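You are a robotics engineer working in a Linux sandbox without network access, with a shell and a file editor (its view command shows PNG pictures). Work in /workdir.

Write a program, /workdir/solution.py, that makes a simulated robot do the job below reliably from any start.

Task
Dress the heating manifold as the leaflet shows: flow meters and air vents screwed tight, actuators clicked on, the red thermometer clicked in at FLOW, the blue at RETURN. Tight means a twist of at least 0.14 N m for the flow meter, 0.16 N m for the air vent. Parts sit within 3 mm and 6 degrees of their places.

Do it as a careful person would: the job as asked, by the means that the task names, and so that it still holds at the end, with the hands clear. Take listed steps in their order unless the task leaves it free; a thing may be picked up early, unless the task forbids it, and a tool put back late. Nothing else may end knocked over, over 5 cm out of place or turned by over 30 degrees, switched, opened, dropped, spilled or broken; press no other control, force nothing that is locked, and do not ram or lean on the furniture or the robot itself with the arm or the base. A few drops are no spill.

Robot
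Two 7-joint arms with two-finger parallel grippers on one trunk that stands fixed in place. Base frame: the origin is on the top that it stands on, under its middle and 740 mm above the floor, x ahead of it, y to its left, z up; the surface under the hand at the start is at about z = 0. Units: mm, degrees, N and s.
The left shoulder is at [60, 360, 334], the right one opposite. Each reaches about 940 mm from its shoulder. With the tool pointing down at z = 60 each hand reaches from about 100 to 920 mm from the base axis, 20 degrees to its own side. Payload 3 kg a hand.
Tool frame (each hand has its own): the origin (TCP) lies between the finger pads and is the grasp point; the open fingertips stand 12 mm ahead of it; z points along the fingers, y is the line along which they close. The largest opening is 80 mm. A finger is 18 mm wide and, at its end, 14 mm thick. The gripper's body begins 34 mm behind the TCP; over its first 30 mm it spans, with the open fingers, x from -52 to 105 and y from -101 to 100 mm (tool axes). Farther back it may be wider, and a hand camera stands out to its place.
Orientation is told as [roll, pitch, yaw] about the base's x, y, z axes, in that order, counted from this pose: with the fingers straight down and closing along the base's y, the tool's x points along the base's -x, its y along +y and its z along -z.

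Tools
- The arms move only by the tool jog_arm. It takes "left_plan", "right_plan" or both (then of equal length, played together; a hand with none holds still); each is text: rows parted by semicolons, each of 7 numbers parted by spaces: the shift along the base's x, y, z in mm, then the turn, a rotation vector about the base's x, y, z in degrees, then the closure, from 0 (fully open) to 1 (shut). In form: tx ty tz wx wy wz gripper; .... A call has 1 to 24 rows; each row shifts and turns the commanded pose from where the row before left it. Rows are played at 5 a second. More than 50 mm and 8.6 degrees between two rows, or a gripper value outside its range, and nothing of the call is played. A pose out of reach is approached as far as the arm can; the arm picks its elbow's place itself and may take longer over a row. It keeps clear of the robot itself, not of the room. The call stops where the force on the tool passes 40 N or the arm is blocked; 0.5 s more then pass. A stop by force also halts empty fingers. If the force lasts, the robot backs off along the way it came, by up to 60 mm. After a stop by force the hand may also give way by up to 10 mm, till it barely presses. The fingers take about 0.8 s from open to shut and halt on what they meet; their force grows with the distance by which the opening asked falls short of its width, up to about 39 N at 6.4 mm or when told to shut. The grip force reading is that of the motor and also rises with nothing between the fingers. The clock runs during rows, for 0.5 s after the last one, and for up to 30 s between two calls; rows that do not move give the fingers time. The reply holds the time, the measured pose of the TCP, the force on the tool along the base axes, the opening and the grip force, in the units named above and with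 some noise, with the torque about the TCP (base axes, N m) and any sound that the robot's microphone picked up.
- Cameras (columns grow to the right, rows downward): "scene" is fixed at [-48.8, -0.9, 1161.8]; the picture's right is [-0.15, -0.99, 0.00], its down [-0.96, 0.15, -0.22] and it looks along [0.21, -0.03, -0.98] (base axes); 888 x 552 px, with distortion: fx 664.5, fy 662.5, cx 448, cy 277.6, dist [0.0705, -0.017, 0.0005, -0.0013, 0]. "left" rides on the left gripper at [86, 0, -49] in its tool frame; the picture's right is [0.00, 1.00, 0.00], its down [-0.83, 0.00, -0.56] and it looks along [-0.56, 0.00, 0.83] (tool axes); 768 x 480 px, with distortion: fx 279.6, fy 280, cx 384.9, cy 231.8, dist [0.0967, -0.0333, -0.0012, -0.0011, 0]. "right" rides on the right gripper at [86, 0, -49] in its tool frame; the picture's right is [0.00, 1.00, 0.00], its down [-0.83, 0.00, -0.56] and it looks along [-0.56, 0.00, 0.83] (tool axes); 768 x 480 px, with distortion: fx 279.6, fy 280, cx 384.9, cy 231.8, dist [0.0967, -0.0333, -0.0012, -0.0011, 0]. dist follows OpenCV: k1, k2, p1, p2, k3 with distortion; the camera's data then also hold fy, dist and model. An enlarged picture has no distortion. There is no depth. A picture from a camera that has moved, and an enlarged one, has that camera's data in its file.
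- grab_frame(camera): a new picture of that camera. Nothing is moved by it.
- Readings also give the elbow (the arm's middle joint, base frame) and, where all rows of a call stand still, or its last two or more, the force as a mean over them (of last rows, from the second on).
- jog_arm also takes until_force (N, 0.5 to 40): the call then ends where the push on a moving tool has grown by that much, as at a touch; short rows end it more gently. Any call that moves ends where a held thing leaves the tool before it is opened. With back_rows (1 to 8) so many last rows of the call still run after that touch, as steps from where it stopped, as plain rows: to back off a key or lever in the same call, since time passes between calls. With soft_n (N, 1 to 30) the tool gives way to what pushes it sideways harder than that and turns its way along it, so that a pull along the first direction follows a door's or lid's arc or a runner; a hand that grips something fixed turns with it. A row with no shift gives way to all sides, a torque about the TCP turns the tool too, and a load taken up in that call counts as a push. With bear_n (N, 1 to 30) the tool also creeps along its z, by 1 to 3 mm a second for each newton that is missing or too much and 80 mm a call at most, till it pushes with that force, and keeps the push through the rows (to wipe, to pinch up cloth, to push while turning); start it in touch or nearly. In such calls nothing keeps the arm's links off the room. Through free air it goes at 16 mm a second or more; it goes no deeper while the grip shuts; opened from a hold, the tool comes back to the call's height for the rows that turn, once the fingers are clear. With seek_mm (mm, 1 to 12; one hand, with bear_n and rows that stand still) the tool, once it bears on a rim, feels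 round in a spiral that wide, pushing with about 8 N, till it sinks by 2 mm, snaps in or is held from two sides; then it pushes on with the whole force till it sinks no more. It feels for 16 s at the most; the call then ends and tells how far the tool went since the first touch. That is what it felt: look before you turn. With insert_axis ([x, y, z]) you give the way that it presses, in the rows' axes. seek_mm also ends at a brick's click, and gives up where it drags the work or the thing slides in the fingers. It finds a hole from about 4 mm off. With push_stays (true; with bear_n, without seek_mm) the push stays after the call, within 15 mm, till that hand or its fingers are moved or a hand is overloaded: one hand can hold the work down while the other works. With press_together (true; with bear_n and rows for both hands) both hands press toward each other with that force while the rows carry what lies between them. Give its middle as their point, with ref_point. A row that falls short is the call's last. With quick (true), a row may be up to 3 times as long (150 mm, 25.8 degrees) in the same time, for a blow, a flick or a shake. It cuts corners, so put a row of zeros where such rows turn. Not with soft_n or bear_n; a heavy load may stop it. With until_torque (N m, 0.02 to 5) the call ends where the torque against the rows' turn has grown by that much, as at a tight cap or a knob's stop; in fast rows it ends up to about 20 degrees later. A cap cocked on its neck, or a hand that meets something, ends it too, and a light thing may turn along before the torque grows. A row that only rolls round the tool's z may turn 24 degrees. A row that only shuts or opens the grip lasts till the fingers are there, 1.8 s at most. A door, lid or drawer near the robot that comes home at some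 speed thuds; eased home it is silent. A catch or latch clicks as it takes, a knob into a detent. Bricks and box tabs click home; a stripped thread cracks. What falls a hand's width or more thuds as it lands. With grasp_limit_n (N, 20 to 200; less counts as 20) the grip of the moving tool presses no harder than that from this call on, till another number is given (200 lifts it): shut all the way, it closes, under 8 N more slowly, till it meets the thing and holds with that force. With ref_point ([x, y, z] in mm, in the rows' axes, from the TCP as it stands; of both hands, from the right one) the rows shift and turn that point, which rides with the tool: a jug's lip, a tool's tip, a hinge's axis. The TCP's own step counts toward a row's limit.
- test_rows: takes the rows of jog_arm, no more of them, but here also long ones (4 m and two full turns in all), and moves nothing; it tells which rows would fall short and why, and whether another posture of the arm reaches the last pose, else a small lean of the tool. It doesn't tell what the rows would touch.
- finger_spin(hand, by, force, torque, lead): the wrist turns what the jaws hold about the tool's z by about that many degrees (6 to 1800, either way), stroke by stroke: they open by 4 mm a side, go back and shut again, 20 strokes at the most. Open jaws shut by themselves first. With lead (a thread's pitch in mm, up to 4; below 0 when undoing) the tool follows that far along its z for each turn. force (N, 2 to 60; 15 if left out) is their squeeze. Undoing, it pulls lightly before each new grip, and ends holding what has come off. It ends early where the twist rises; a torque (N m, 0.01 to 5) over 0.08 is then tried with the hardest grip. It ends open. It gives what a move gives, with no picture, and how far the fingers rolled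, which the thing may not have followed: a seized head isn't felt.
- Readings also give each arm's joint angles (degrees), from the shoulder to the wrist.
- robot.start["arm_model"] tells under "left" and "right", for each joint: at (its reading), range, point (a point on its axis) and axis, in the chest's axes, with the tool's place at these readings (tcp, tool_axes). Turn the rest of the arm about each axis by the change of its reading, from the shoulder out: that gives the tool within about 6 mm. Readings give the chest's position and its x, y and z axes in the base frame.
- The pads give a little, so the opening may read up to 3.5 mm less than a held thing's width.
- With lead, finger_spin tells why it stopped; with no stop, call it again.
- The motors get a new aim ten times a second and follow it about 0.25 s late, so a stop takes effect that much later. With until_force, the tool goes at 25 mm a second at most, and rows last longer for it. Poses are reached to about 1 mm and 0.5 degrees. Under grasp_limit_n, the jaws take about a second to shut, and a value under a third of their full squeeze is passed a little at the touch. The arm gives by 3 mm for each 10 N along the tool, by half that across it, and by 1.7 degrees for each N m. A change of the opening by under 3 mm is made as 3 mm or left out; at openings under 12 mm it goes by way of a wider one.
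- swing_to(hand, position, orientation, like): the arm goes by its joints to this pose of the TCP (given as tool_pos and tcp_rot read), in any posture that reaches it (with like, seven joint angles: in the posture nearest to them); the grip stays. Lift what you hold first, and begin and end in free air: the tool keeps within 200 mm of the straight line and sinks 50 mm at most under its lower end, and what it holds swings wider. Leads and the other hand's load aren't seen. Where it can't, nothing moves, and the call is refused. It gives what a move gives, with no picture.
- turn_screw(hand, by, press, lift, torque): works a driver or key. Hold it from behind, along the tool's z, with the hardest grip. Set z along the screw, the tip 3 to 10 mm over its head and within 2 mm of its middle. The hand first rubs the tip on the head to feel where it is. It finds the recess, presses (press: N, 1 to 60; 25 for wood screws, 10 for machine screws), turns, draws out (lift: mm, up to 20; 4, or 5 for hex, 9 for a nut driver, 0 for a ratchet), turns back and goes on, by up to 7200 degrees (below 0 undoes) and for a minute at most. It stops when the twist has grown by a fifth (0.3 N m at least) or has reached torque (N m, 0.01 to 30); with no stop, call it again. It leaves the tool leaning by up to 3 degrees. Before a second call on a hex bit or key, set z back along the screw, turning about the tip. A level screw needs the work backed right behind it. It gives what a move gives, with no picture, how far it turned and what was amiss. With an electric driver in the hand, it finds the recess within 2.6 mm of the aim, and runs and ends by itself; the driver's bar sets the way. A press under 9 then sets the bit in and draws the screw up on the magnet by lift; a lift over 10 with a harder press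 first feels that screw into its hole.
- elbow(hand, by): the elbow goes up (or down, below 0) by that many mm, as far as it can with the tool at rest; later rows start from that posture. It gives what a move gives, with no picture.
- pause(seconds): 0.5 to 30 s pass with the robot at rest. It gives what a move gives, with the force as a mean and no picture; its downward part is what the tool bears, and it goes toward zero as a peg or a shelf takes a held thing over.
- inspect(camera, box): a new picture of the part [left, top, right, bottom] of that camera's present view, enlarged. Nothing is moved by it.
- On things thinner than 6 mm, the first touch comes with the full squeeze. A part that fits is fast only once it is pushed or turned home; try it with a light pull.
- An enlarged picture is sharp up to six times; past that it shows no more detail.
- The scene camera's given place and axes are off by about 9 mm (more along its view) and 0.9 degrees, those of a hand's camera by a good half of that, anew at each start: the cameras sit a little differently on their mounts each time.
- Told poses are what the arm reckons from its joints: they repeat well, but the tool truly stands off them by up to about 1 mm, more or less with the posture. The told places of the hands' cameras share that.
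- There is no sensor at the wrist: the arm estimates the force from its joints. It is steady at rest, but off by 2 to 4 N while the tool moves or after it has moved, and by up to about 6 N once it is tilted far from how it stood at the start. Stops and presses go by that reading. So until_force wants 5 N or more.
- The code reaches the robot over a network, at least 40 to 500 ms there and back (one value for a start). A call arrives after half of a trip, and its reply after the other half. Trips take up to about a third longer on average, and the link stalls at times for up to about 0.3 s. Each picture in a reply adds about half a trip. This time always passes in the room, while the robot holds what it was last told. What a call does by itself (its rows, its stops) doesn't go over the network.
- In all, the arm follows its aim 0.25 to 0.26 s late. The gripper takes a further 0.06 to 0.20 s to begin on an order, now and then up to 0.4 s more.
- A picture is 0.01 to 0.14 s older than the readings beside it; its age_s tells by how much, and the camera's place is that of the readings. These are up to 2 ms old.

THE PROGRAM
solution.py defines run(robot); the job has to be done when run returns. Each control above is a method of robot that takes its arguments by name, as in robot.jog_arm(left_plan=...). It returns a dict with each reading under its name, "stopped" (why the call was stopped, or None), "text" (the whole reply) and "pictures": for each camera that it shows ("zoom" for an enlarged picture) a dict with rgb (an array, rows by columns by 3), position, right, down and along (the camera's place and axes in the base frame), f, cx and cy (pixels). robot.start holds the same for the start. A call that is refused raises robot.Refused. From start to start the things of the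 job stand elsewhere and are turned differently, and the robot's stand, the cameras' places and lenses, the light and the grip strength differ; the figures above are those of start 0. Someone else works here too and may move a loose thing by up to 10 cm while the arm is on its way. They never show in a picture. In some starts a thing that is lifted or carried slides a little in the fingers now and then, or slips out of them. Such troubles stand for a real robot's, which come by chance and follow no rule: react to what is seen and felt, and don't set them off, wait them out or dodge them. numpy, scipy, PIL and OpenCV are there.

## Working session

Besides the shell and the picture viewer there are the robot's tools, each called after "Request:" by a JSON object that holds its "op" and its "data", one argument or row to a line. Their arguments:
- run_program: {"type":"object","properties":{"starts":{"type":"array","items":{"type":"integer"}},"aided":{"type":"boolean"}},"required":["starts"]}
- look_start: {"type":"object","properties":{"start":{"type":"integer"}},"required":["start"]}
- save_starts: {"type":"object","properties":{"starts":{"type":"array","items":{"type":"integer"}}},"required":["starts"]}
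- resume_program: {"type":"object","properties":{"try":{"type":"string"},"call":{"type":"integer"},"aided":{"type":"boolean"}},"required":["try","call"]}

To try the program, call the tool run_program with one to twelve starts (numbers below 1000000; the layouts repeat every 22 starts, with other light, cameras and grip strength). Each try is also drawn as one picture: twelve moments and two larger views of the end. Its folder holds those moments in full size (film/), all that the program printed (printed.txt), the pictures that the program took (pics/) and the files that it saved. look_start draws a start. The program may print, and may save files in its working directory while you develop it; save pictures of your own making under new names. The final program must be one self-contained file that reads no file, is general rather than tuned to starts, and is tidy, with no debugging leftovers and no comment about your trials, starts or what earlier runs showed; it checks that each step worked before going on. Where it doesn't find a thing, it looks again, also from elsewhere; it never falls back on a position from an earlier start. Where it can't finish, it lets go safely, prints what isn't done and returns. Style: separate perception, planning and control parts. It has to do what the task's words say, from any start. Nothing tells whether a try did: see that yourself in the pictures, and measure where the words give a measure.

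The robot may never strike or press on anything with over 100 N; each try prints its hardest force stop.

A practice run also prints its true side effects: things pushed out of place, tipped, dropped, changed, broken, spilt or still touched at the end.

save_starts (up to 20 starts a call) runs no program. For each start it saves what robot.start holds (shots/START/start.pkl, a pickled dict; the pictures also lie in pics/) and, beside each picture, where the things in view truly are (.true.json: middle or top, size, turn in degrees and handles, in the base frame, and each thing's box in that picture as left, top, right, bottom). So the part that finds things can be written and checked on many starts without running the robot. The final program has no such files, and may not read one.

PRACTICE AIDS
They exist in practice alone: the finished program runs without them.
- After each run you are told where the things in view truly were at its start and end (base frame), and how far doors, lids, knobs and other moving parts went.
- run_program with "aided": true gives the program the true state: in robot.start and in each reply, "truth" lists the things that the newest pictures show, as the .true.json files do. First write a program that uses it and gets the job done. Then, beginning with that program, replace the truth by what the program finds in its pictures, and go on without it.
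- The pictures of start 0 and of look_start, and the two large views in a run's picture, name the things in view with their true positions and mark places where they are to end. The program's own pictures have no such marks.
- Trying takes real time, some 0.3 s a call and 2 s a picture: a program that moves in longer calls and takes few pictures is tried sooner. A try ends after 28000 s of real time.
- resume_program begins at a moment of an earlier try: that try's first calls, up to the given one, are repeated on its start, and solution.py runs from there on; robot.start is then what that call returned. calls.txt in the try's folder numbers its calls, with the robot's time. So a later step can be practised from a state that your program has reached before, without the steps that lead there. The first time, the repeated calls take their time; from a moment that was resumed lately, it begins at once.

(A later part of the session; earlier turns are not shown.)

```bash
cd /workdir && cat src/00_head.py src/45_world.py
```

```text
"""Dresses a floor heating manifold with two arms, in the order of its leaflet.

Sections: geometry, what the things look like, perception, planning, control, the job.
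Lengths are in mm and angles in degrees, in the robot's base frame unless a name says otherwise.
"""
import copy
import itertools
import re
from contextlib import suppress
from dataclasses import dataclass, replace
from functools import cache, cached_property

import cv2
import numpy as np
from scipy.optimize import least_squares
from scipy.spatial.transform import Rotation

# ======================================================================================
# Geometry
# ======================================================================================

EX, EY, UP = np.eye(3)
HANDS = ("left", "right")
TOOL_DOWN = np.diag([-1.0, 1.0, -1.0])


def unit(v):
    v = np.asarray(v, float)
    return v / np.maximum(np.linalg.norm(v, axis=-1, keepdims=True), 1e-12)


def turn(vector):
    """Rotation matrix of a rotation vector."""
    return cv2.Rodrigues(np.radians(np.asarray(vector, float)))[0]


def turns(axis, angles):
    """Rotation matrices about one axis, one for each angle."""
    cross, angles = np.cross(np.eye(3), axis), np.radians(angles)[:, None, None]
    return np.eye(3) + np.sin(angles) * cross + (1 - np.cos(angles)) * (cross @ cross)


def angle_about(axis, a, b):
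    """The angle by which a has to turn about an axis to face the way of b."""
    return np.degrees(np.arctan2(np.cross(a, b) @ axis, np.sum(a * b, -1) - (a @ axis) * (b @ axis)))


def turn_vector(matrix):
    return np.degrees(Rotation.from_matrix(matrix).as_rotvec())


def angle_between(a, b):
    return float(np.degrees(np.arccos(np.clip(unit(a) @ unit(b), -1, 1))))


def turn_onto(a, b):
    """The shortest rotation that takes direction a to direction b."""
    return turn(unit(np.cross(a, b)) * angle_between(a, b))


def direction(heading, tilt=90.0):
    """Unit vector that leans by tilt from the vertical toward heading."""
    h, t = np.radians([heading, tilt])
    return np.array([np.sin(t) * np.cos(h), np.sin(t) * np.sin(h), np.cos(t)])


def heading_of(v):
    return float(np.degrees(np.arctan2(v[1], v[0])))


def ramp(x, low, high):
    """0 at low, 1 at high and linear between them."""
    return np.clip((x - low) / (high - low), 0, 1)


def grid(*axes):
    """All combinations of the given values, one to a row."""
    return np.stack(np.meshgrid(*axes, indexing="ij"), -1).reshape(-1, len(axes)).astype(float)


def span(half, step):
    return np.linspace(-half, half, 2 * int(np.ceil(half / step)) + 1)


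class Pose:
    """A rigid placement. The z axis of a part runs from its foot to its top."""

    def __init__(self, p, R=np.eye(3)):
        self.p, self.R = np.array(p, float), np.array(R, float)

    @classmethod
    def along(cls, p, axis):
        side = unit(np.cross(EY if abs(axis[1]) < 0.9 else EX, axis))
        return cls(p, np.column_stack([side, np.cross(axis, side), axis]))

    @property
    def axis(self):
        return self.R[:, 2]

    def at(self, height):
        return self.p + height * self.axis

    def __call__(self, points):
        return np.asarray(points, float) @ self.R.T + self.p

    def local(self, points):
        return (np.asarray(points, float) - self.p) @ self.R

    def __mul__(self, other):
        return Pose(self(other.p), self.R @ other.R)

    def inverse(self):
        return Pose(-self.p @ self.R, self.R.T)

    def shifted(self, by):
        return Pose(self.p + by, self.R)

    def turned(self, R, about):
        return Pose(about + R @ (self.p - about), R @ self.R)

    def offset_to(self, other):
        """The shift and the rotation vector that lead to another pose."""
        return np.r_[other.p - self.p, turn_vector(other.R @ self.R.T)]

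    def is_near(self, other, distance, angle):
        return np.linalg.norm(other.p - self.p) < distance and np.linalg.norm(self.offset_to(other)[3:]) < angle


class Solid:
    """A box, or a cylinder round its z axis, given by its middle and its half sizes."""

    def __init__(self, pose, half, cylinder=False):
        self.pose, self.half, self.cylinder = pose, np.array(half, float), cylinder

    @classmethod
    def box(cls, x, y, z):
        low, high = np.transpose([x, y, z])
        return cls(Pose((low + high) / 2), (high - low) / 2)

    @classmethod
    def rod(cls, a, b, radius):
        a, b = np.array(a, float), np.array(b, float)
        return cls(Pose.along((a + b) / 2, unit(b - a)), [radius, radius, np.linalg.norm(b - a) / 2], True)

    def moved(self, pose):
        return Solid(pose * self.pose, self.half, self.cylinder)

    def distance(self, points):
        """How far each point lies outside; negative inside."""
        x, y, z = np.abs(self.pose.local(points)).T
        if self.cylinder:
            over = np.array([np.hypot(x, y) - self.half[0], z - self.half[2]])
        else:
            over = np.array([x, y, z]) - self.half[:, None]
        return np.sqrt(np.sum(np.maximum(over, 0) ** 2, 0)) + np.minimum(over.max(0), 0)

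    def surface(self, spacing):
        points = grid(*(span(half, spacing) for half in self.half))
        scale = np.abs(points) / self.half
        if self.cylinder:
            points[:, :2] = unit(points[:, :2]) * self.half[0] * scale[:, :2].max(1, keepdims=True)
        return self.pose(points[scale.max(1) > 0.999])

    def first_hit(self, origin, rays):
        """How far along each ray the solid begins; infinite where the ray misses it."""
        start, rays = self.pose.local(origin), rays @ self.pose.R + 1e-9
        ends = (np.array([-self.half, self.half])[:, None] - start) / rays
        enter, leave = ends.min(0), ends.max(0)
        if self.cylinder:
            flat = np.sum(rays[:, :2] ** 2, 1)
            middle = -(rays[:, :2] @ start[:2]) / flat
            chord = middle ** 2 + (self.half[0] ** 2 - start[:2] @ start[:2]) / flat
            chord = np.sign(chord) * np.sqrt(np.abs(chord))
            enter[:, :2], leave[:, :2] = (middle - chord)[:, None], (middle + chord)[:, None]
        enter, leave = enter.max(1), leave.min(1)
        return np.where((enter < leave) & (leave > 0), enter, np.inf)


@dataclass(eq=False)
class Part:
    """A part lies loose, is perched on its seat without being home, or is seated.
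    A jammed one would not screw down, and a slack one is down but was not felt to be tight."""

    kind: Kind
    pose: Pose
    seated: bool = False
    perched: bool = False
    jammed: bool = False
    slack: bool = False

    @property
    def solids(self):
        return [solid.moved(self.pose) for solid in self.kind.solids]

    @property
    def middle(self):
        return self.kind.middle(self.pose)


HAND_POINTS = np.vstack([solid.surface(11) for solid in HAND])


@cache
def finger_points(opening):
    return np.vstack([solid.surface(7) for solid in fingers(opening)])


def hand_points(opening):
    return np.vstack([HAND_POINTS, finger_points(opening)])


def load_points(kind, pose):
    return pose(np.vstack([solid.surface(7) for solid in kind.solids]))


class Obstacles:
    """A set of solids, and how far points keep from them."""

    FAR = 60.0

    def __init__(self, solids):
        self.solids = solids
        self.p, self.R = (np.array([getattr(solid.pose, name) for solid in solids]) for name in "pR")
        self.half = np.array([solid.half for solid in solids])

    def _bounds(self, points):
        """For each solid, a distance that the points keep from it at least."""
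        low, high = points.min(0), points.max(0)
        middle = np.einsum("ij,ijk->ik", (low + high) / 2 - self.p, self.R)
        outside = np.abs(middle) - self.half - (high - low) / 2 @ np.abs(self.R)
        return np.linalg.norm(np.maximum(outside, 0), axis=1)

    def gap(self, points, far=FAR):
        """The least distance between the solids and the points, up to far."""
        bounds, least = self._bounds(points), far
        for i in np.argsort(bounds):
            if bounds[i] >= least:
                break
            least = min(least, self.solids[i].distance(points).min())
        return least

    def gaps(self, points, radii=0.0):
        """The distance between each solid and balls round the points, up to FAR."""
        gaps = self._bounds(points) - np.max(radii)
        for i in np.flatnonzero(gaps < self.FAR):
            gaps[i] = np.min(self.solids[i].distance(points) - radii)
        return np.minimum(gaps, self.FAR)


class World:
    """Everything that is known to be on the table, and where the arms are."""

    def __init__(self, chains):
        self.chains, self.joints = chains, {}
        self.manifold, self.leaflet, self.parts = None, None, []
        self.surveyed = False
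        self.barred = {side: [] for side in HANDS}

    def furniture(self):
        if self.manifold is None:
            return list(STAND)
        leaflet = [solid.moved(self.leaflet) for solid in (Leaflet.SHEET, Leaflet.PROPS)] if self.leaflet else []
        return STAND + self.manifold.solids + leaflet

    def unknown(self):
        """Room that has to stay free until it has been looked at."""
        if self.surveyed:
            return []
        low = Solid.box((-200, 900), (-900, 900), (-50, 90))
        if self.manifold is None:
            return [low, Solid.box((590, 900), (-900, 900), (0, 280)), Solid.box((-200, 900), (-900, -520), (0, 2000))]
        return [low, Leaflet.ANYWHERE.moved(self.manifold.pose * Leaflet.USUAL)]

    def parked(self, side):
        """A folded posture high above the arm's own base, with the hand's flat side toward the wall."""
        return np.array([-5.0 if side == "left" else 5.0, -45.0, 0.0, 100.0, 0.0, 55.0, -90.0])

    def arm_solids(self, side, margin, parked=False):
        """Rods round an arm's shoulder, its upper arm, its forearm and its hand."""
        tool, points, axes = self.chains[side].skeleton(self.parked(side) if parked else self.joints[side])
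        shoulder, elbow, wrist = points[[0, 3, 4]]
        rods = ((shoulder - 80 * axes[1], shoulder + 80 * axes[1], 50), (shoulder, elbow, 70), (elbow, wrist, 62),
                (tool.at(-38), tool.at(-220), 97))
        return [Solid.rod(a - (32 + margin) * unit(b - a), b + (32 + margin) * unit(b - a), radius + margin)
                for a, b, radius in rods]

    def things(self, but=()):
        """The solids of all that stands on the table."""
        fittings = self.manifold.fittings if self.manifold else []
        return (self.furniture() + [Solid.rod(pose.p, pose.at(shape.height), shape.radius) for shape, pose in fittings]
                + [solid for part in self.parts if part not in but for solid in part.solids])

    def obstacles(self, side, solids, parked=False):
        """What an arm and what its hand have to keep clear of, besides some solids."""
        return (Obstacles(solids + self.arm_solids(other(side), -10, parked) + [BEHIND]),
                Obstacles(solids + self.arm_solids(other(side), 18, parked) + KEEP_OUT))

    def headroom(self, kind, pose):
        """How far a part can be lifted before it comes near the back of the leaflet."""
        behind, aside, _ = self.leaflet.local(load_points(kind, pose)).T
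        under = (behind > 8) & (np.abs(aside) < Leaflet.width / 2 + 3)
        return np.min(behind[under] / -self.leaflet.R[2, 0] - 20, initial=np.inf)

    def loose(self, kind):
        return [part for part in self.parts if part.kind is kind and not part.seated]

    def missing(self):
        """The kinds of which not all parts have been found."""
        return [kind for kind in KINDS if sum(part.kind is kind for part in self.parts) < kind.count]


def other(side):
    return HANDS[1 - HANDS.index(side)]


def arm_gaps(chain, q, obstacles):
    """How far the elbow, the forearm and the wrist keep from the obstacles, the table and the robot's trunk."""
    tool, points, axes = chain.skeleton(q)
    joint, axes, radii = ARM[:, 0], np.vstack([axes, tool.R[:, 1]]), ARM[:, 3]
    balls = points[joint] + ARM[:, 1:2] * axes[joint] + ARM[:, 2:3] * axes[joint + 1]
    forearm = points[3] + np.outer([0, 1 / 6, 1 / 3], points[4] - points[3])
    return np.r_[obstacles.gaps(balls, radii), balls[:, 2] - radii, TRUNK.distance(forearm) - [78, 78, 70]]


class Router:
    """Finds ways for one arm through free air, as postures that are joined by straight lines in joint space."""

    GAP = 15.0

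    def __init__(self, world, side, body, shunned=()):
        self.chain, self.body, self.shunned = world.chains[side], body, shunned
        self.for_arm, self.for_hand = world.obstacles(side, world.things() + world.unknown())

    def gaps(self, q):
        """How far the hand and the arm keep from each thing, and the joints from each shunned posture."""
        points = self.chain.forward(q)(self.body)
        return np.r_[self.for_hand.gaps(points), points[:, 2].min(), arm_gaps(self.chain, q, self.for_arm),
                     [np.linalg.norm(q - posture) for posture in self.shunned]]

    def gap(self, q):
        return self.gaps(q).min()

    def _leg(self, a, b):
        """Postures along a straight leg, closer together where it passes near something; None if it is blocked.
        It may be nearer than GAP to a thing only as it leaves or reaches an end that is so itself."""
        count = int(np.abs(b - a).max() / 3) + 1
        first, final = (np.minimum(gaps, max(gaps.min(), 8)) - 2 for gaps in (self.gaps(a), self.gaps(b)))
        stops, last, least = [], a, np.inf
        for i, q in enumerate(np.linspace(a, b, count + 1)[1:], 1):
            gaps = self.gaps(q)
            if np.any(gaps < np.minimum(first + 1.5 * i, final + 1.5 * (count - i)).clip(max=self.GAP)):
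                return None
            least = min(least, gaps.min())
            if i == count or np.abs(q - last)[:6].max() > (60 if least >= Obstacles.FAR else 25):
                stops.append(q)
                last, least = q, np.inf
        return stops

    def _raised(self, q, height):
        """A posture like q with the tool at a height, and drawn in toward the arm's easy reach."""
        tool, shoulder = self.chain.forward(q), self.chain.shoulder
        out = (tool.p - shoulder) * [1, 1, 0]
        reach = np.linalg.norm(out)
        pull = unit(out) * (np.clip(reach, 400, 480) - reach) * ramp(height, 200, 320)
        return self.chain.solve(tool.shifted(pull + max(0.0, height - tool.p[2]) * UP), q)

    def _simple_ways(self, start, goal):
        ways = [[]]
        for height in (200, 280, 380):
            first, last = self._raised(start, height), self._raised(goal, height)
            ways += [[first], [last], [first, last]]
        ways += [[*way[:1], self.chain.neutral, *way[1:]] for way in ways[::3]]
        return (way for way in ways if all(q is not None and self.gap(q) >= self.GAP for q in way))

    def _explored_ways(self, start, goal):
        """Grows a tree of free legs from either end until the two meet."""
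        random, trees = np.random.default_rng(0), ([[start]], [[goal]])
        for i in range(600):
            own, far = trees[i % 2], trees[1 - i % 2]
            aim = random.choice([start, goal, self.chain.neutral]) + random.normal(0, [35, 25, 20, 25, 50, 35, 50])
            path = min(own, key=lambda path: np.linalg.norm(path[-1] - aim))
            q = np.clip(path[-1] + 40 * unit(aim - path[-1]), self.chain.low, self.chain.high)
            if self.gap(q) > 2 * self.GAP and self._leg(path[-1], q):
                own.append([*path, q])
                meeting = min(far, key=lambda path: np.linalg.norm(path[-1] - q))
                if self._leg(q, meeting[-1]):
                    way = [*path[1:], q, *meeting[:0:-1]]
                    yield way[::-1] if i % 2 else way

    def route(self, start, goal):
        for way in itertools.chain(self._simple_ways(start, goal), self._explored_ways(start, goal)):
            stops = []
            for a, b in itertools.pairwise([start, *way, goal]):
                leg = self._leg(a, b)
                if leg is None:
                    break
                stops += leg
            else:
                return stops
        return None


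def camera_over(target, distance, heading, lean):
    """The tool's pose with which its camera looks at a point, leaning from straight down toward a heading."""
    R = turn(heading * UP) @ turn((angle_between(HAND_CAMERA.axis, UP) - lean) * EY) @ TOOL_DOWN
    return Pose(target - R @ HAND_CAMERA.at(distance), R)


def vantages(world, side, target, distance, heading, lean, body):
    """Postures from which a hand camera sees a point, the nearest to the wanted view first."""
    router, found = Router(world, side, body), []
    for swing, tip, back in grid([0, 30, -30, 60, -60, 90, -90], [0, 12, 25], [1, 1.25]):
        tool = camera_over(target, distance * back, heading + swing, lean + tip)
        found.append((abs(swing) / 60 + tip / 20 + (back - 1) * 3, tool))
    for _, tool in sorted(found, key=lambda entry: entry[0]):
        q = router.chain.solve(tool)
        if q is None or router.chain.awkwardness(q) > 1 or router.gap(q) < 35:
            continue
        if min(solid.first_hit(tool(HAND_CAMERA.p), (target - tool(HAND_CAMERA.p))[None])[0]
               for solid in world.furniture()) > 0.9:
            yield q
```

```bash
cd /workdir && cat src/30_find.py && cat /tmp/r9.py && cat dev/st.py
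```

```text
LIKELY, SURE = 0.45, 0.75
IN_PLACE = np.zeros((1, 3))


def colour_match(view, kind, pose, shifts):
    """For each shift of a pose: how well the part's faces have their colours, and how much of them is in sight."""
    points, colours, areas = kind.skin(pose, view.pose.p, 3.5)
    pixels, seen = view.look(points + shifts[:, None])
    agree = np.take_along_axis(sample(view.colours, pixels), colours[None, :, None], 2)[..., 0]
    weights = seen * areas / np.sqrt(np.bincount(colours, areas))[colours]
    return np.sum(agree * weights, 1) / (weights.sum(1) + 1e-6), seen @ areas / areas.sum()


def edge_hits(view, kind, pose, shifts, tolerance):
    """For each shift of a pose and each point of the part's outline: how clear an edge the picture shows there,
    and whether the point is in sight. Also each point's share of the outline, and the way that it faces."""
    points, tangents = kind.edges(pose, view.pose.p, 3.5)
    pixels, seen = view.look(points + shifts[:, None])
    scale = view.scale(kind.middle(pose))
    blur = max(tolerance * scale, 1.0)
    normals, tones = across(view, points, tangents), view.tones(blur * 0.8)
    over, along = (np.linalg.norm(sample(tones, pixels + way) - sample(tones, pixels - way), axis=2)
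                   for way in 1.3 * blur * np.array([normals, normals[:, ::-1] * [1, -1]]))
    flat = pixels[len(shifts) // 2] / scale
    shares = 1 / np.sum(ramp(np.linalg.norm(flat - flat[:, None], axis=2), 3, 0), 1)
    outward = normals * np.sign(np.sum(normals * (flat - flat.mean(0)), 1, keepdims=True))
    return ramp(over - 2 * along, 0.01, 0.1) * seen, seen, shares, outward


def edge_match(view, kind, pose, shifts, tolerance):
    """For each shift of a pose: how much of the part's outline lies on edges of the picture."""
    hits, seen, shares, _ = edge_hits(view, kind, pose, shifts, tolerance)
    return hits @ shares / (seen @ shares + 1e-6)


def stands_out(view, kind, pose):
    """Whether the picture has edges on all sides of a part. The walls and the leaflet are grey too, but have not."""
    hits, _, shares, outward = edge_hits(view, kind, pose, IN_PLACE, 0.7)
    sides = np.maximum(turns(UP, np.arange(0, 360, 30))[:, :2, 0] @ outward.T, 0) ** 2 * shares
    return np.min(sides @ hits[0] / sides.sum(1)) > 0.12


def likeness(view, kind, pose, shifts=IN_PLACE, tolerance=0.7):
    """For each shift of a pose: how well the picture shows the part there (0 to 1), and how much of it is in sight."""
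    colour, in_sight = colour_match(view, kind, pose, shifts)
    return np.sqrt(colour * edge_match(view, kind, pose, shifts, tolerance)), in_sight


def best_views(views, kind, pose, count):
    """The views that show most of a part, and show it largest."""
    probes = pose(grid([-kind.radius, kind.radius], [-kind.radius, kind.radius], [0.3, 0.9]) * [0.7, 0.7, kind.height])
    merits = []
    for view in views:
        steep = unit(view.pose.p - pose.p)[2]
        merits.append(view.look(probes)[1].mean() ** 3 * view.scale(pose.p) * ramp(steep, 0.2, 0.8))
    return [views[i] for i in np.argsort(merits)[::-1][:count] if merits[i] > 0.25 * max(merits) > 0]


def judge(views, kind, pose, shifts=IN_PLACE, tolerance=0.7):
    """The likeness over several views, for each shift."""
    if not views:
        return np.zeros(len(shifts))
    scores, weights = np.moveaxis([likeness(view, kind, pose, shifts, tolerance) for view in views], 1, 0)
    return np.sum(scores * weights ** 2, 0) / np.maximum(np.sum(weights ** 2, 0), 0.3 * len(views))


def refine(views, shape, pose, spreads, reaches, frame=np.eye(3)):
    """Fits a pose to the pictures. The spreads are those of its shift and its turn, in the axes of frame."""
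    middle = pose.at(shape.height / 2)

    def place(numbers):
        return pose.turned(turn(frame @ numbers[3:]), middle).shifted(frame @ numbers[:3])

    return place(fit(lambda numbers: [(view, shape, place(numbers)) for view in views], spreads, reaches))


def refine_resting(views, kind, pose, manifold, reaches=(2.5, 1.8, 1.2, 0.8)):
    """Fits a part that rests on the ground. Only a thermometer may lean on something at an angle of its own."""
    tilt = kind.settled(angle_between(pose.axis, UP))
    if 20 < tilt < 70:
        return refine(views, kind, pose, (4, 4, 2, 8, 8, 10), reaches)
    fitted = refine(views, kind, pose, (4, 4, 0.4, 0.4, 0.4, 10), reaches)
    return kind.resting(manifold.ground(kind.middle(fitted)), heading_of(fitted.axis), tilt)


def colour_peaks(views, colour, level, size, cells):
    """The cells over which the views agree most on a colour at some height."""
    total, count = np.zeros((2, *cells.shape[:2]), np.float32)
    for view in views:
        pixels, seen = view.look(cells + level * UP)
        total += sample(view.colours, pixels)[..., colour] * seen
        count += seen
    pitch = np.linalg.norm(cells[0, 0] - cells[0, 1])
    share = cv2.GaussianBlur(total / np.maximum(count, 1), (0, 0), 0.75 * size / pitch)
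    return cells[(share >= cv2.dilate(share, np.ones((7, 7)))) & (share > 0.08)]


def guesses(views, kind, tilt, mark, manifold, cells):
    """Rough poses of what might be parts of a kind that rest at a tilt: amid the cells, and where its colour peaks."""
    colour, height, radius = mark
    shifts = grid(*[span(max(8, 0.7 * kind.radius), 2)] * 2, [0])
    poses = [kind.resting(np.zeros(3), heading, tilt) for heading in range(0, 360 if tilt % 180 else 1, 15)]
    for peak in (cells.mean((0, 1)), *colour_peaks(views, colour, poses[0].at(height)[2], radius, cells)):
        placed = [pose.shifted(manifold.ground(peak) - pose.at(height) * [1, 1, 0]) for pose in poses]
        chosen = best_views(views, kind, placed[0], 2)
        if judge(chosen, kind, placed[0], shifts, 2.0).max() < 0.15:
            continue
        scores = np.array([judge(chosen, kind, pose, shifts, 1.5) for pose in placed])
        best = scores.max(1)
        for i in np.argsort(best)[::-1]:
            if best[i] > max(0.3, 0.8 * best.max()) and best[i] >= max(best[i - 1], best[(i + 1) % len(best)]):
                yield placed[i].shifted(shifts[scores[i].argmax()])


def sunk_in(kind, pose, solids):
    """Whether a part would stand inside one of the solids."""
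    core = pose(np.outer([kind.marks[0][1], 0.75 * kind.height], UP))
    return any(solid.distance(core).min() < 4 for solid in solids)


def find_parts(views, manifold, kinds, middle, reach, taken):
    """Lists (score, kind, pose) for the loose parts near a place and outside the taken room, the surest first."""
    xs, ys = (middle[i] + span(reach[i], 3) for i in range(2))
    cells = grid(xs, ys, [0]).reshape(len(xs), len(ys), 3)
    found = []
    lies = [(kind, tilt, mark) for kind in kinds for tilt in (0.0, *kind.tilts) for mark in kind.marks]
    for kind, tilt, mark in lies:
        for pose in guesses(views, kind, tilt, mark, manifold, cells):
            if manifold.on_table(pose.p) and not sunk_in(kind, pose, taken):
                chosen = best_views(views, kind, pose, 4)
                pose = refine_resting(chosen, kind, pose, manifold)
                if not kind.grey or any(stands_out(view, kind, pose) for view in chosen):
                    found.append((float(judge(chosen, kind, pose)[0]), kind, pose))
    kept, taken = [], list(taken)
    for score, kind, pose in sorted(found, key=lambda entry: -entry[0]):
        if score > LIKELY and not sunk_in(kind, pose, taken):
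            kept.append((score, kind, pose))
            taken += [solid.moved(pose) for solid in kind.solids]
    return kept


def is_gone(views, kind, pose):
    """Whether the pictures have a good sight of a part's place and do not show it there."""
    clear = [view for view in best_views(views, kind, pose, 3)
             if likeness(view, kind, pose)[1][0] > 0.9 and view.scale(pose.p) > 0.7]
    shifts = grid(span(3, 1.5), span(3, 1.5), [0])
    return bool(clear) and max(judge([view], kind, pose, shifts).max() for view in clear) < 0.8 * LIKELY


def locate_resting(view, kind, pose, manifold):
    """The exact pose of a part that rests about where it is expected, and how sure that is. A grey part takes on
    the colour of what lights it, so its outline alone may speak for it. That also tells look-alike ends apart."""
    starts, fits = [(pose, 6, 0.0)], []
    if kind in (VENT, ACTUATOR):
        starts.append((Pose.along(pose.at(kind.height), -pose.axis), 10, 0.05))
    for start, reach, handicap in starts:
        shifts = grid(span(reach, 1), span(reach, 1), [0])
        start = start.shifted(shifts[judge([view], kind, start, shifts, 1.0).argmax()])
        fitted = refine_resting([view], kind, start, manifold, (2, 1.5, 1, 0.7, 0.5))
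        fits.append((edge_match(view, kind, fitted, IN_PLACE, 0.5)[0] - handicap, fitted))
    outline, pose = max(fits, key=lambda entry: entry[0])
    return pose, float(max(judge([view], kind, pose, tolerance=0.5)[0], outline if kind.grey else 0))


def locate_held(view, kind, pose, tool):
    """The exact pose of a part between the fingers, where it may have slid or swung, and how sure that is.
    A grey part is told by its outline alone, since what lies behind it is often grey as well."""

    def merit(candidate, shifts, tolerance):
        colour = 1.0 if kind.grey else colour_match(view, kind, candidate, shifts)[0]
        slide = np.linalg.norm(kind.middle(candidate) + shifts - kind.middle(pose), axis=1)
        return (np.sqrt(colour) * edge_match(view, kind, candidate, shifts, tolerance)
                - slide / 80 - angle_between(candidate.axis, pose.axis) / 150)

    shifts, starts = grid(span(8, 1), [0], span(11, 1)) @ tool.R.T, []
    for swing in span(20, 5):
        swung = pose.turned(turn(swing * tool.R[:, 1]), tool.p)
        merits = merit(swung, shifts, 0.7)
        starts.append((merits.max(), swung.shifted(shifts[merits.argmax()])))
    starts = [pose] + [start for _, start in sorted(starts, key=lambda entry: -entry[0])[:4]]
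    fits = [refine([view], kind, start, (3, 0.7, 3, 0.7, 4, 0.7), (2, 1.5, 1, 0.7, 0.5, 0.4), tool.R)
            for start in starts]
    best = max(fits, key=lambda fitted: merit(fitted, IN_PLACE, 0.3)[0])
    return best, float(edge_match(view, kind, best, IN_PLACE, 0.4)[0])


def locate_guide(view, shape, pose):
    """The shift over the table that puts a stud, a well or a fitted part where the picture shows it."""
    return refine([view], shape, pose, (1.5, 1.5, 0.1, 0.1, 0.1, 0.1), (2, 1.5, 1, 0.7, 0.5)).p - pose.p


def locate_fitted(view, kind, pose):
    """The pose of a part on its guide, where it may stand too high, and how sure that is."""
    rises = grid([0], [0], np.arange(-2, 16, 0.5))
    pose = pose.shifted(rises[judge([view], kind, pose, rises, 0.5).argmax()])
    pose = refine([view], kind, pose, (0.3, 0.3, 2, 1, 1, 0.1), (1.2, 0.8, 0.6, 0.4))
    return pose, float(judge([view], kind, pose, tolerance=0.5)[0])


exec(open('/workdir/dev/st.py').read())
from multiprocessing import Pool
src=open('/workdir/dev/closeups.py').read(); exec(src[src.index('def cases'):src.index("if __name__")])
def one(run):
    out=[]
    for call,w,part,v,s,lost in cases(run):
        k=part.kind
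        if k not in (VENT,ACTUATOR) or part.perched: continue
        p,s2=locate_resting(v,k,part.pose,w.manifold); t=round(angle_between(part.pose.axis,UP))
        fl=k.resting(w.manifold.ground(part.middle),heading_of(-part.pose.axis),180-t); p3,s3=locate_resting(v,k,fl,w.manifold)
        out.append(f'{run} {call} {k.name} t{t} {"LOST" if lost else "ok"} was {s:.2f} now {s2:.2f} turned {angle_between(p.axis,part.pose.axis):.0f} | from flipped {s3:.2f} turned {angle_between(p3.axis,part.pose.axis):.0f}')
    return out
cv2.setNumThreads(1)
with Pool(2) as P:
    R=[o for L in P.imap(one,sorted(os.path.basename(d) for a in sys.argv[1:] for d in glob.glob('/workdir/runs/'+a+'*'))) for o in L]
odd=[o for o in R if any(int(x)>20 for x in re.findall(r'turned (\d+)',o))]
print(len(R),'cases',sum('vent' in o for o in R),'vents'); print('\n'.join(odd))
exec(open('/workdir/dev/off.py').read())
KN={k.name:k for k in KINDS}
def state(run,call,n=None):
    f=glob.glob(f'/workdir/runs/{run}*/state{call:04d}.pkl')[0] if call else sorted(glob.glob(f'/workdir/runs/{run}*/world.pkl'))[0]
    D=pickle.load(open(f,'rb')); s=start(int(run.split('start')[1])%22)
    w=World({h:Chain(s['arm_model'][h],Pose(s['chest position'],np.transpose(s['chest axes']))) for h in HANDS})
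    w.manifold=Manifold(Pose(*D['manifold'])); w.leaflet=Pose(*D['leaflet']); w.surveyed=True; w.joints={h:w.parked(h) for h in HANDS}
    w.parts=[Part(KN[n],Pose(p,Q),s,x) for (n,p,Q),s,x in zip(D['parts'],D['seated'],D['perched'])]
    A=Agenda(w)
    for s,i in zip(A.seats,D.get('seats',[])): s.part=None if i is None else w.parts[i]
    return w,A
def cams_of(run,call):
    D=pickle.load(open(glob.glob(f'/workdir/runs/{run}*/state{call:04d}.pkl')[0],'rb')); C={}
    for h,e in D['cams'].items(): c=C[h]=Camera(); c.error=Pose(*e[:2]); c.table=e[2]
    return C
def view_of(run,call,cam,w,opening=60):
    f=[f for f in glob.glob(f'/workdir/runs/{run}*/pics/*.png') if int(os.path.basename(f).split('_')[0])==call][0]
    return load(f,cam,w.furniture(),opening)
def view_of(run,call,cam,w,opening=60):
    d=glob.glob(f'/workdir/runs/{run}*')[0]
    calls=[int(l.split()[0]) for l in open(d+'/calls.txt') if l.split() and l.split()[-1] in('inspect','grab_frame')]
    fs=sorted((f for f in glob.glob(d+'/pics/*.png') if '/000_' not in f),key=lambda f:int(os.path.basename(f).split('_')[0]))
    return load(fs[calls.index(call)],cam,w.furniture(),opening)
def survey_views(run):
    """the calibrated pictures of a logged run's survey"""
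    w,A=state(run,0); d=glob.glob(f'/workdir/runs/{run}*')[0]; D=pickle.load(open(d+'/world.pkl','rb')); C={}
    for h,e in D['cams'].items(): c=C[h]=Camera(); c.error=Pose(*e[:2]); c.table=e[2]
    last=int(re.search(r'\[(\d+)\] RECOUNT',open(d+'/log.txt').read())[1])
    n=sum(1 for l in open(d+'/calls.txt') if l.split() and l.split()[-1] in('inspect','grab_frame') and int(l.split()[0])<=last)
    fs=sorted((f for f in glob.glob(d+'/pics/*.png') if '/000_' not in f),key=lambda f:int(os.path.basename(f).split('_')[0]))[:n]
    W=[load(f,C[f[:-4].split('_')[-1]],w.manifold.solids) for f in fs if f[:-4].split('_')[-1] in C]
    return w,W
def searches(run):
    """(call, world, views, middle, reach) of each recount after the survey of a logged run"""
    d=glob.glob(f'/workdir/runs/{run}*')[0]; L=open(d+'/log.txt').read().split('\n'); w0,W=survey_views(run); lf=find_leaflet(W,w0.manifold)
    calls=[(int(l.split()[0]),l.split()[-1]) for l in open(d+'/calls.txt') if l.split() and l.split()[-1] in('inspect','grab_frame')]
    fs=sorted((f for f in glob.glob(d+'/pics/*.png') if '/000_' not in f),key=lambda f:int(os.path.basename(f).split('_')[0]))
    wid={}; now={'l':80,'r':80}; rec=[]
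    for l in L:
        m=re.match(r'\[(\d+)\] [ *] \w+ ([lr]) .* w ([\d.]+) q7',l)
        if m: now=dict(now); now[m[2]]=float(m[3]); wid[int(m[1])]=now
        if 'RECOUNT' in l: rec.append(int(l[1:l.index(']')]))
    states=sorted(int(f[-8:-4]) for f in glob.glob(d+'/state*.pkl'))
    for lo,hi in zip(rec,rec[1:]):
        st=max([s for s in states if s<hi] or [0]); w,_=state(run,st); w.leaflet=lf; C=cams_of(run,states[0]); V=[]
        for f,(c,k) in zip(fs,calls):
            if lo<c<=hi and k=='grab_frame' and (sd:=f[:-4].split('_')[-1]) in C: V.append(load(f,C[sd],w.furniture(),wid[max(x for x in wid if x<c)][sd[0]]))
        yield hi,w,V
```

```bash
cd /workdir && cat src/75_handling.py src/80_job.py
```

```text
class Handling:
    """One move of one part, each step of it checked by sight or by feel."""

    PITCH = 1.5
    # Screwed parts: the grip on their widest brass, its squeeze, and the twist in N m from which they are tight.
    TIGHTENING = {METER: (Grip(24, 25), 40, 0.14), VENT: (Grip(32, 37), 31, 0.16)}

    def __init__(self, crew, move):
        self.crew, self.world, self.move = crew, crew.world, move
        self.arm, self.part, self.kind = crew.arms[move.side], move.part, move.part.kind
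        self.stop, self.pick = move.pick, move.pick.tool

    def run(self):
        move, part = self.move, self.part
        if isinstance(move.grip, Hook):
            return self._drag()
        self._grasp()
        if part.perched and self._holds_fast():
            if move.seat and not part.jammed:
                return self._finish(move.seat, self._as_seen(move.seat.pose))
            self._unscrew()
        self._rise()
        self._approach(move.put)
        return self._fit(move.seat) if move.seat else self._put_down(move.goal)

    def recover(self):
        """After trouble: frees the hand, puts back what it holds and looks for what has moved or fallen."""
        arm, seat, place = self.arm, self.move.seat, self.arm.pose.p
        if arm.opening == 0 and not arm.load:
            arm.open(self.stop.opening)
        if np.linalg.norm((place - self.stop.tool.p)[:2]) < 90 and place[2] < self.stop.hover.p[2] - 3:
            self._rise()
        if arm.load:
            self._approach(self.move.pick)
            self._lower(self.pick, 10)
            self._let_go(self.part.pose)
            place = self.pick.p
        elif seat and self.part not in self.world.parts and np.linalg.norm((place - seat.pose.p)[:2]) < 50:
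            self._approach(self.move.put)
            self._see_on_seat(seat, self._as_seen(seat.pose), fastened=False)
        if not self.part.seated:
            self.crew.search_near(arm, place)

    def _close_up(self, shape, pose, screens=()):
        radius = np.hypot(shape.radius, shape.height / 2) + 12
        around = [solid for part in self.world.parts if np.linalg.norm((part.pose.p - pose.p)[:2]) > 8
                  for solid in part.solids]
        return self.arm.close_up(pose.at(shape.height / 2), radius, [*self.crew.screens(self.arm), *around, *screens])

    def _as_seen(self, pose):
        """A pose on the manifold as this arm and its camera have it."""
        return self.arm.manifold.pose * self.world.manifold.pose.inverse() * pose

    def _approach(self, stop):
        self.stop = stop
        self.crew.travel(self.arm, stop.joints)
        self.arm.settle(stop.hover)

    def _rise(self):
        """Goes straight up. A load that does not follow a moderate pull is let go."""
        arm = self.arm
        above = Pose([*arm.aim.p[:2], self.stop.hover.p[2]], arm.aim.R)
        if not arm.load:
            arm.line(above)
        elif arm.line(above, until_force=22)["stopped"]:
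            arm.open(self.stop.opening)
            arm.line(above)
            raise Trouble(f"the {self.kind.name} does not come up with the hand")

    def _lower(self, target, force):
        """Goes down to a pose, unless something is in the way; returns how far short of it the tool stays."""
        reply = self.arm.line(target, until_force=force)
        if "out of reach" in reply["text"] and not reply["stopped"] and not self.arm.pose.is_near(target, 2.5, 2):
            raise OutOfReach(f"the {self.arm.side} arm does not get down to its place")
        return self.arm.pose.p[2] - target.p[2]

    def _see_part(self):
        """Measures where the part rests under the hand; tells whether it is there."""
        part, world, view = self.part, self.world, self._close_up(self.kind, self.part.pose)
        if part.perched:
            pose, score = locate_fitted(view, self.kind, part.pose)
        else:
            pose, score = locate_resting(view, self.kind, part.pose, world.manifold)
            if score < SURE:
                for rival, _, lie in find_parts([view], world.manifold, [self.kind], part.middle, (24, 24),
                                                world.things([part]))[:1]:
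                    if rival > score + 0.1:
                        pose, score = locate_resting(view, self.kind, lie, world.manifold)
        if score > LIKELY:
            part.pose = pose
        return score > LIKELY

    def _reach_for_part(self):
        """Brings the open hand over the part, and aims it anew by what it sees there."""
        arm, part, stop = self.arm, self.part, self.move.pick
        arm.link.heard = ""
        self.crew.take_turn(arm)
        arm.open(stop.opening)
        self._approach(stop)
        planned = Part(self.kind, part.pose)
        if not self._see_part():
            self.crew.doubt(part)
            raise Unseen(f"the {self.kind.name} is not where it was expected")
        if angle_between(planned.pose.axis, part.pose.axis) > 20 or np.linalg.norm(part.middle - planned.middle) > 10:
            raise Misjudged(f"the {self.kind.name} lies otherwise than expected")
        swing = np.eye(3) if abs(part.pose.axis[2]) > 0.95 else turn_onto(planned.pose.axis, part.pose.axis)
        self.pick = stop.tool.turned(swing, planned.middle).shifted(part.middle - planned.middle)
        arm.settle(self.pick.shifted((stop.rise - 8) * UP))

    def _drag(self):
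        """Sinks a fingertip into the part as far as it goes, eases off and draws the part along."""
        arm, part = self.arm, self.part
        shift = self.move.goal.p - part.pose.p
        self._reach_for_part()
        if self._lower(self.pick.shifted(-2 * UP), 8) > 5:
            raise OutOfReach(f"the finger does not get into the {self.kind.name}")
        arm.line(arm.pose.shifted(1.5 * UP))
        start = arm.pose.p
        arm.line(arm.aim.shifted(shift), until_force=20)
        drawn = (arm.pose.p - start) * [1, 1, 0]
        part.pose = part.pose.shifted(drawn)
        self._rise()
        if not self._see_part():
            self.world.parts.remove(part)
            raise Trouble(f"the {self.kind.name} did not follow the finger")
        if np.linalg.norm(drawn) < np.linalg.norm(shift) / 2:
            raise OutOfReach(f"the {arm.side} arm cannot draw the {self.kind.name} along")

    def _close_on_part(self):
        arm, grip = self.arm, self.move.grip
        if self._lower(self.pick, 14) > 2.5:
            raise Trouble(f"the fingers met something on their way to the {self.kind.name}")
        arm.grip()
        if not grip.width - 5 < arm.width < grip.straddle + 3:
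            self.world.parts.remove(self.part)
            raise Trouble(f"the fingers did not close on the {self.kind.name}")

    def _grasp(self):
        """Takes the part. One that has pushed the hand up as it turned between the fingers is taken anew, deeper."""
        arm = self.arm
        self._reach_for_part()
        self._close_on_part()
        if arm.pose.p[2] > self.pick.p[2] + 2.5:
            arm.open(min(arm.width + 6, self.stop.opening))
            self._close_on_part()
        self.world.parts.remove(self.part)
        arm.load = Load(self.part, self.move.held, arm.width)

    def _holds_fast(self):
        """Tries with a light pull whether the load has caught on its thread or in its catch."""
        return self.kind not in (COLLAR, RING) and self._lower(self.arm.aim.shifted(10 * UP), 10) < -4

    def _unscrew(self):
        arm, load = self.arm, self.arm.load
        if self.kind in SCREWED:
            arm.open(self.stop.opening)
            arm.make_room_to_roll(90)
            for _ in range(3):
                if arm.spin(-1800, force=40, lead=-self.PITCH):
                    break
            arm.grip()
            arm.load, self.part.jammed = load, False

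    def _see_load(self):
        """Measures how the part sits in the fingers."""
        arm, tool = self.arm, self.arm.pose
        expected = tool * arm.load.held
        pose, score = locate_held(self._close_up(self.kind, expected), self.kind, expected, tool)
        if score < LIKELY:
            raise Trouble(f"the {self.kind.name} does not sit in the fingers as it should")
        arm.load.held = tool.inverse() * pose

    def _tool_for(self, goal, share=1.0):
        """The tool's pose that has the load at a goal and takes out a share of its lean; None if it has no room."""
        tool = self.stop.tool
        pose = tool * self.arm.load.held
        righting = turn(share * turn_vector(turn_onto(pose.axis, goal.axis)))
        tool = tool.turned(righting, pose.p).shifted(goal.p - pose.p)
        hand = tool(hand_points(round(self.arm.width + 4)))
        return tool if min(hand[:, 2].min(), Obstacles(self.world.things()).gap(hand)) > -2 else None

    def _let_go(self, pose):
        self.part.pose = pose
        self.world.parts.append(self.part)
        self.arm.open(self.stop.opening)
        self._rise()

    def _put_down(self, goal):
        tool, release = self.stop.tool, self.move.grip.release
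        if not release:
            self._see_load()
            tool = self._tool_for(goal) or self._tool_for(goal, 0.5) or self._tool_for(goal, 0) or tool
        self.arm.settle(tool.shifted(25 * UP))
        if self._lower(tool.shifted(-0.5 * UP), 12) > 15:
            raise Trouble(f"something is in the way of putting the {self.kind.name} down")
        spot = self.world.manifold.ground(self.kind.middle(goal))
        self.part.perched = False
        self._let_go(self.kind.resting(spot, heading_of(goal.axis), self.kind.settled(release)))
        if not self._see_part():
            self.world.parts.remove(self.part)
            self.crew.search_near(self.arm, self.part.middle)

    def _see_seat(self, seat):
        """The seat's pose as the camera sees it past the load."""
        arm, base = self.arm, self._as_seen(seat.base)
        view = self._close_up(seat.guide, base, [solid.moved(arm.pose * arm.load.held) for solid in self.kind.solids])
        return self._as_seen(seat.pose).shifted(locate_guide(view, seat.guide, base))

    def _height_over(self, pose):
        return (self.arm.pose * self.arm.load.held).p[2] - pose.p[2]

    def _insert(self, seat, pose):
        """Brings the part over or into its guide; tells whether it passed the rim."""
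        arm, tool = self.arm, self._tool_for(pose.shifted(seat.drop * UP))
        if tool is None:
            raise Trouble(f"the {self.kind.name} has slid too far in the fingers")
        above = tool.shifted((seat.mouth - seat.drop + 6) * UP)
        if self._lower(above, 16) > 5:
            return False
        arm.settle(above)
        if seat.drop:
            return self._lower(tool, 16) < 3
        arm.push(8, 14)
        if self._height_over(pose) > seat.mouth - 2.5:
            arm.push(10, seek_mm=4)
        return self._height_over(pose) < seat.mouth - 2.5

    def _click(self):
        """Presses the part home; tells whether it snapped in."""
        for force in (16, 24, 30, 30):
            if "snap" not in self.arm.link.heard:
                self.arm.push(force, soft_n=4)
        return "snap" in self.arm.link.heard

    def _embrace(self, grip, foot):
        """Puts the open fingers squarely round a part that stands on its thread."""
        arm = self.arm
        arm.open(grip.width + 10)
        tool = Pose(foot + grip.height * UP, turn_onto(arm.aim.axis, -UP) @ arm.aim.R)
        arm.settle(tool.shifted(max(0.0, arm.aim.p[2] - tool.p[2]) * UP))
        self._lower(tool, 10)

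    def _run_down(self, pose, height):
        """Spins the part down its thread from a height, until the twist rises."""
        arm = self.arm
        self._embrace(self.move.grip, pose.at(height))
        arm.make_room_to_roll(90)
        if height > 1:
            arm.spin(360 * (height - 0.7) / self.PITCH, force=15, lead=self.PITCH)
        for _ in range(4):
            if arm.spin(480, force=15, lead=self.PITCH, torque=0.25):
                break

    def _tighten(self, pose):
        """Goes on by short strokes, with the fingers across the bar, until the twist that they leave standing
        is that of a tight part; tells whether it came to that. The twist is read against that of the open hand,
        and after strokes of unequal length, since it wavers as the pads slide round the part."""
        arm, (grip, squeeze, tight), twists = self.arm, self.TIGHTENING[self.kind], []
        across = angle_about(-UP, arm.aim.R[:, 1], pose.R[:, 0]) % 180
        half = arm.make_room_to_roll(25, np.array([across - 180, across]))
        self._embrace(grip, pose.p)
        middle = arm.aim.R[:, 0]
        while len(twists) < 16:
            arm.roll(angle_about(-UP, arm.aim.R[:, 0], middle) - half)
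            arm.grip(squeeze)
            if arm.width < grip.width - 5:
                raise Trouble(f"the {self.kind.name} does not stand on its thread")
            arm.wrench(half * (2 - 0.2 * (len(twists) % 3)))
            held = arm.twist
            arm.open(grip.width + 10)
            twists.append(held - arm.twist)
            if len(twists) >= 3 and np.mean(twists[-3:]) >= tight and min(twists[-2:]) > tight / 2:
                return True
        return False

    def _see_on_seat(self, seat, pose, fastened):
        """Notes whether the part is on its seat, and whether it is home there."""
        part = self.part
        seen, score = locate_fitted(self._close_up(self.kind, pose), self.kind, pose)
        self.world.parts = [known for known in self.world.parts if known is not part]
        if score > LIKELY:
            home = seen.p[2] - pose.p[2] < (1.2 if self.kind in SCREWED else 2)
            part.seated = home and (fastened or self.kind in (COLLAR, RING))
            part.pose, part.perched = seat.pose if part.seated else seen, not part.seated
            self.world.parts.append(part)

    def _fit(self, seat):
        for _ in range(3):
            self._see_load()
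            pose = self._see_seat(seat)
            self.arm.link.heard = ""
            if self._insert(seat, pose) and (self.kind not in CLICKED or self._click()) or self._holds_fast():
                return self._finish(seat, pose)
            self._rise()
        raise Trouble(f"the {seat.name} does not go on")

    def _finish(self, seat, pose):
        """Screws or presses home a part that has caught, lets go of it and looks whether it is in its place."""
        part = self.part
        if self.kind in SCREWED:
            for height in (np.clip(self._height_over(pose), 0, seat.mouth - 4), 0):
                self._run_down(pose, height)
                part.slack = not self._tighten(pose)
                if not part.slack:
                    break
        elif self.kind in CLICKED:
            self._click()
        self._let_go(seat.pose)
        self._see_on_seat(seat, pose, fastened=True)
        if not part.seated:
            part.jammed = self.kind in SCREWED
            raise Trouble(f"the {seat.name} is not seen home on its place")
# ======================================================================================
# The job
# ======================================================================================


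class Job:
    """Fills the seats one after the other."""

    MOVES_PER_SEAT = 30

    def __init__(self, robot):
        self.crew = Crew(robot)
        self.world, self.agenda, self.failed = self.crew.world, None, []

    def _carry_out(self, move):
        """Makes a move; a pose of the tool at which things go wrong again is avoided from then on."""
        handling = Handling(self.crew, move)
        try:
            handling.run()
        except Trouble as trouble:
            print(f"Trying again: {trouble}.")
            tool = handling.stop.tool
            repeats = sum(np.linalg.norm(tool.p - place) < 15 for place in self.failed)
            if angle := max(trouble.angle, 12 * repeats if repeats > 1 else 0):
                self.world.barred[move.side].append((tool, angle))
            self.failed.append(tool.p)
            if not isinstance(trouble, Misjudged):
                self._recover(handling)
            if handling.kind in self.world.missing():
                self.crew.search_everywhere()
        if move.part.seated:
            move.seat.part = move.part

    @staticmethod
    def _recover(handling):
        for _ in range(2):
            try:
                return handling.recover()
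            except Trouble as trouble:
                print(f"Trying again: {trouble}.")
        return handling.recover()

    def _fill(self, seat):
        searches = 0
        for _ in range(self.MOVES_PER_SEAT):
            if move := self.agenda.next_move():
                self._carry_out(move)
                if seat.part:
                    return
            elif searches < 3:
                searches += 1
                self.world.barred, self.failed, self.crew.doubted = {side: [] for side in HANDS}, [], []
                self.crew.search_everywhere()
            else:
                raise Trouble(f"there is no {seat.kind.name} that the arms can get at")
        raise Trouble(f"the {seat.name} could not be fitted")

    def work(self):
        self.crew.survey()
        self.agenda = Agenda(self.world)
        while self.agenda.todo:
            self._fill(self.agenda.todo[0])

    def let_go(self):
        for arm in self.crew.arms.values():
            if arm.load:
                arm.set_down()

    def withdraw(self):
        for arm in self.crew.arms.values():
            self.crew.park(arm)

    def report(self):
        left = self.agenda.undone if self.agenda else ["everything"]
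        print(f"Not done: {', '.join(left)}." if left else "The manifold is dressed.")


def run(robot):
    job = Job(robot)
    for step in (job.work, job.let_go, job.withdraw):
        try:
            step()
        except Exception as fault:  # Whatever ends a step, the hands still let go and move clear.
            print(f"Giving up: {fault}.")
    job.report()
```

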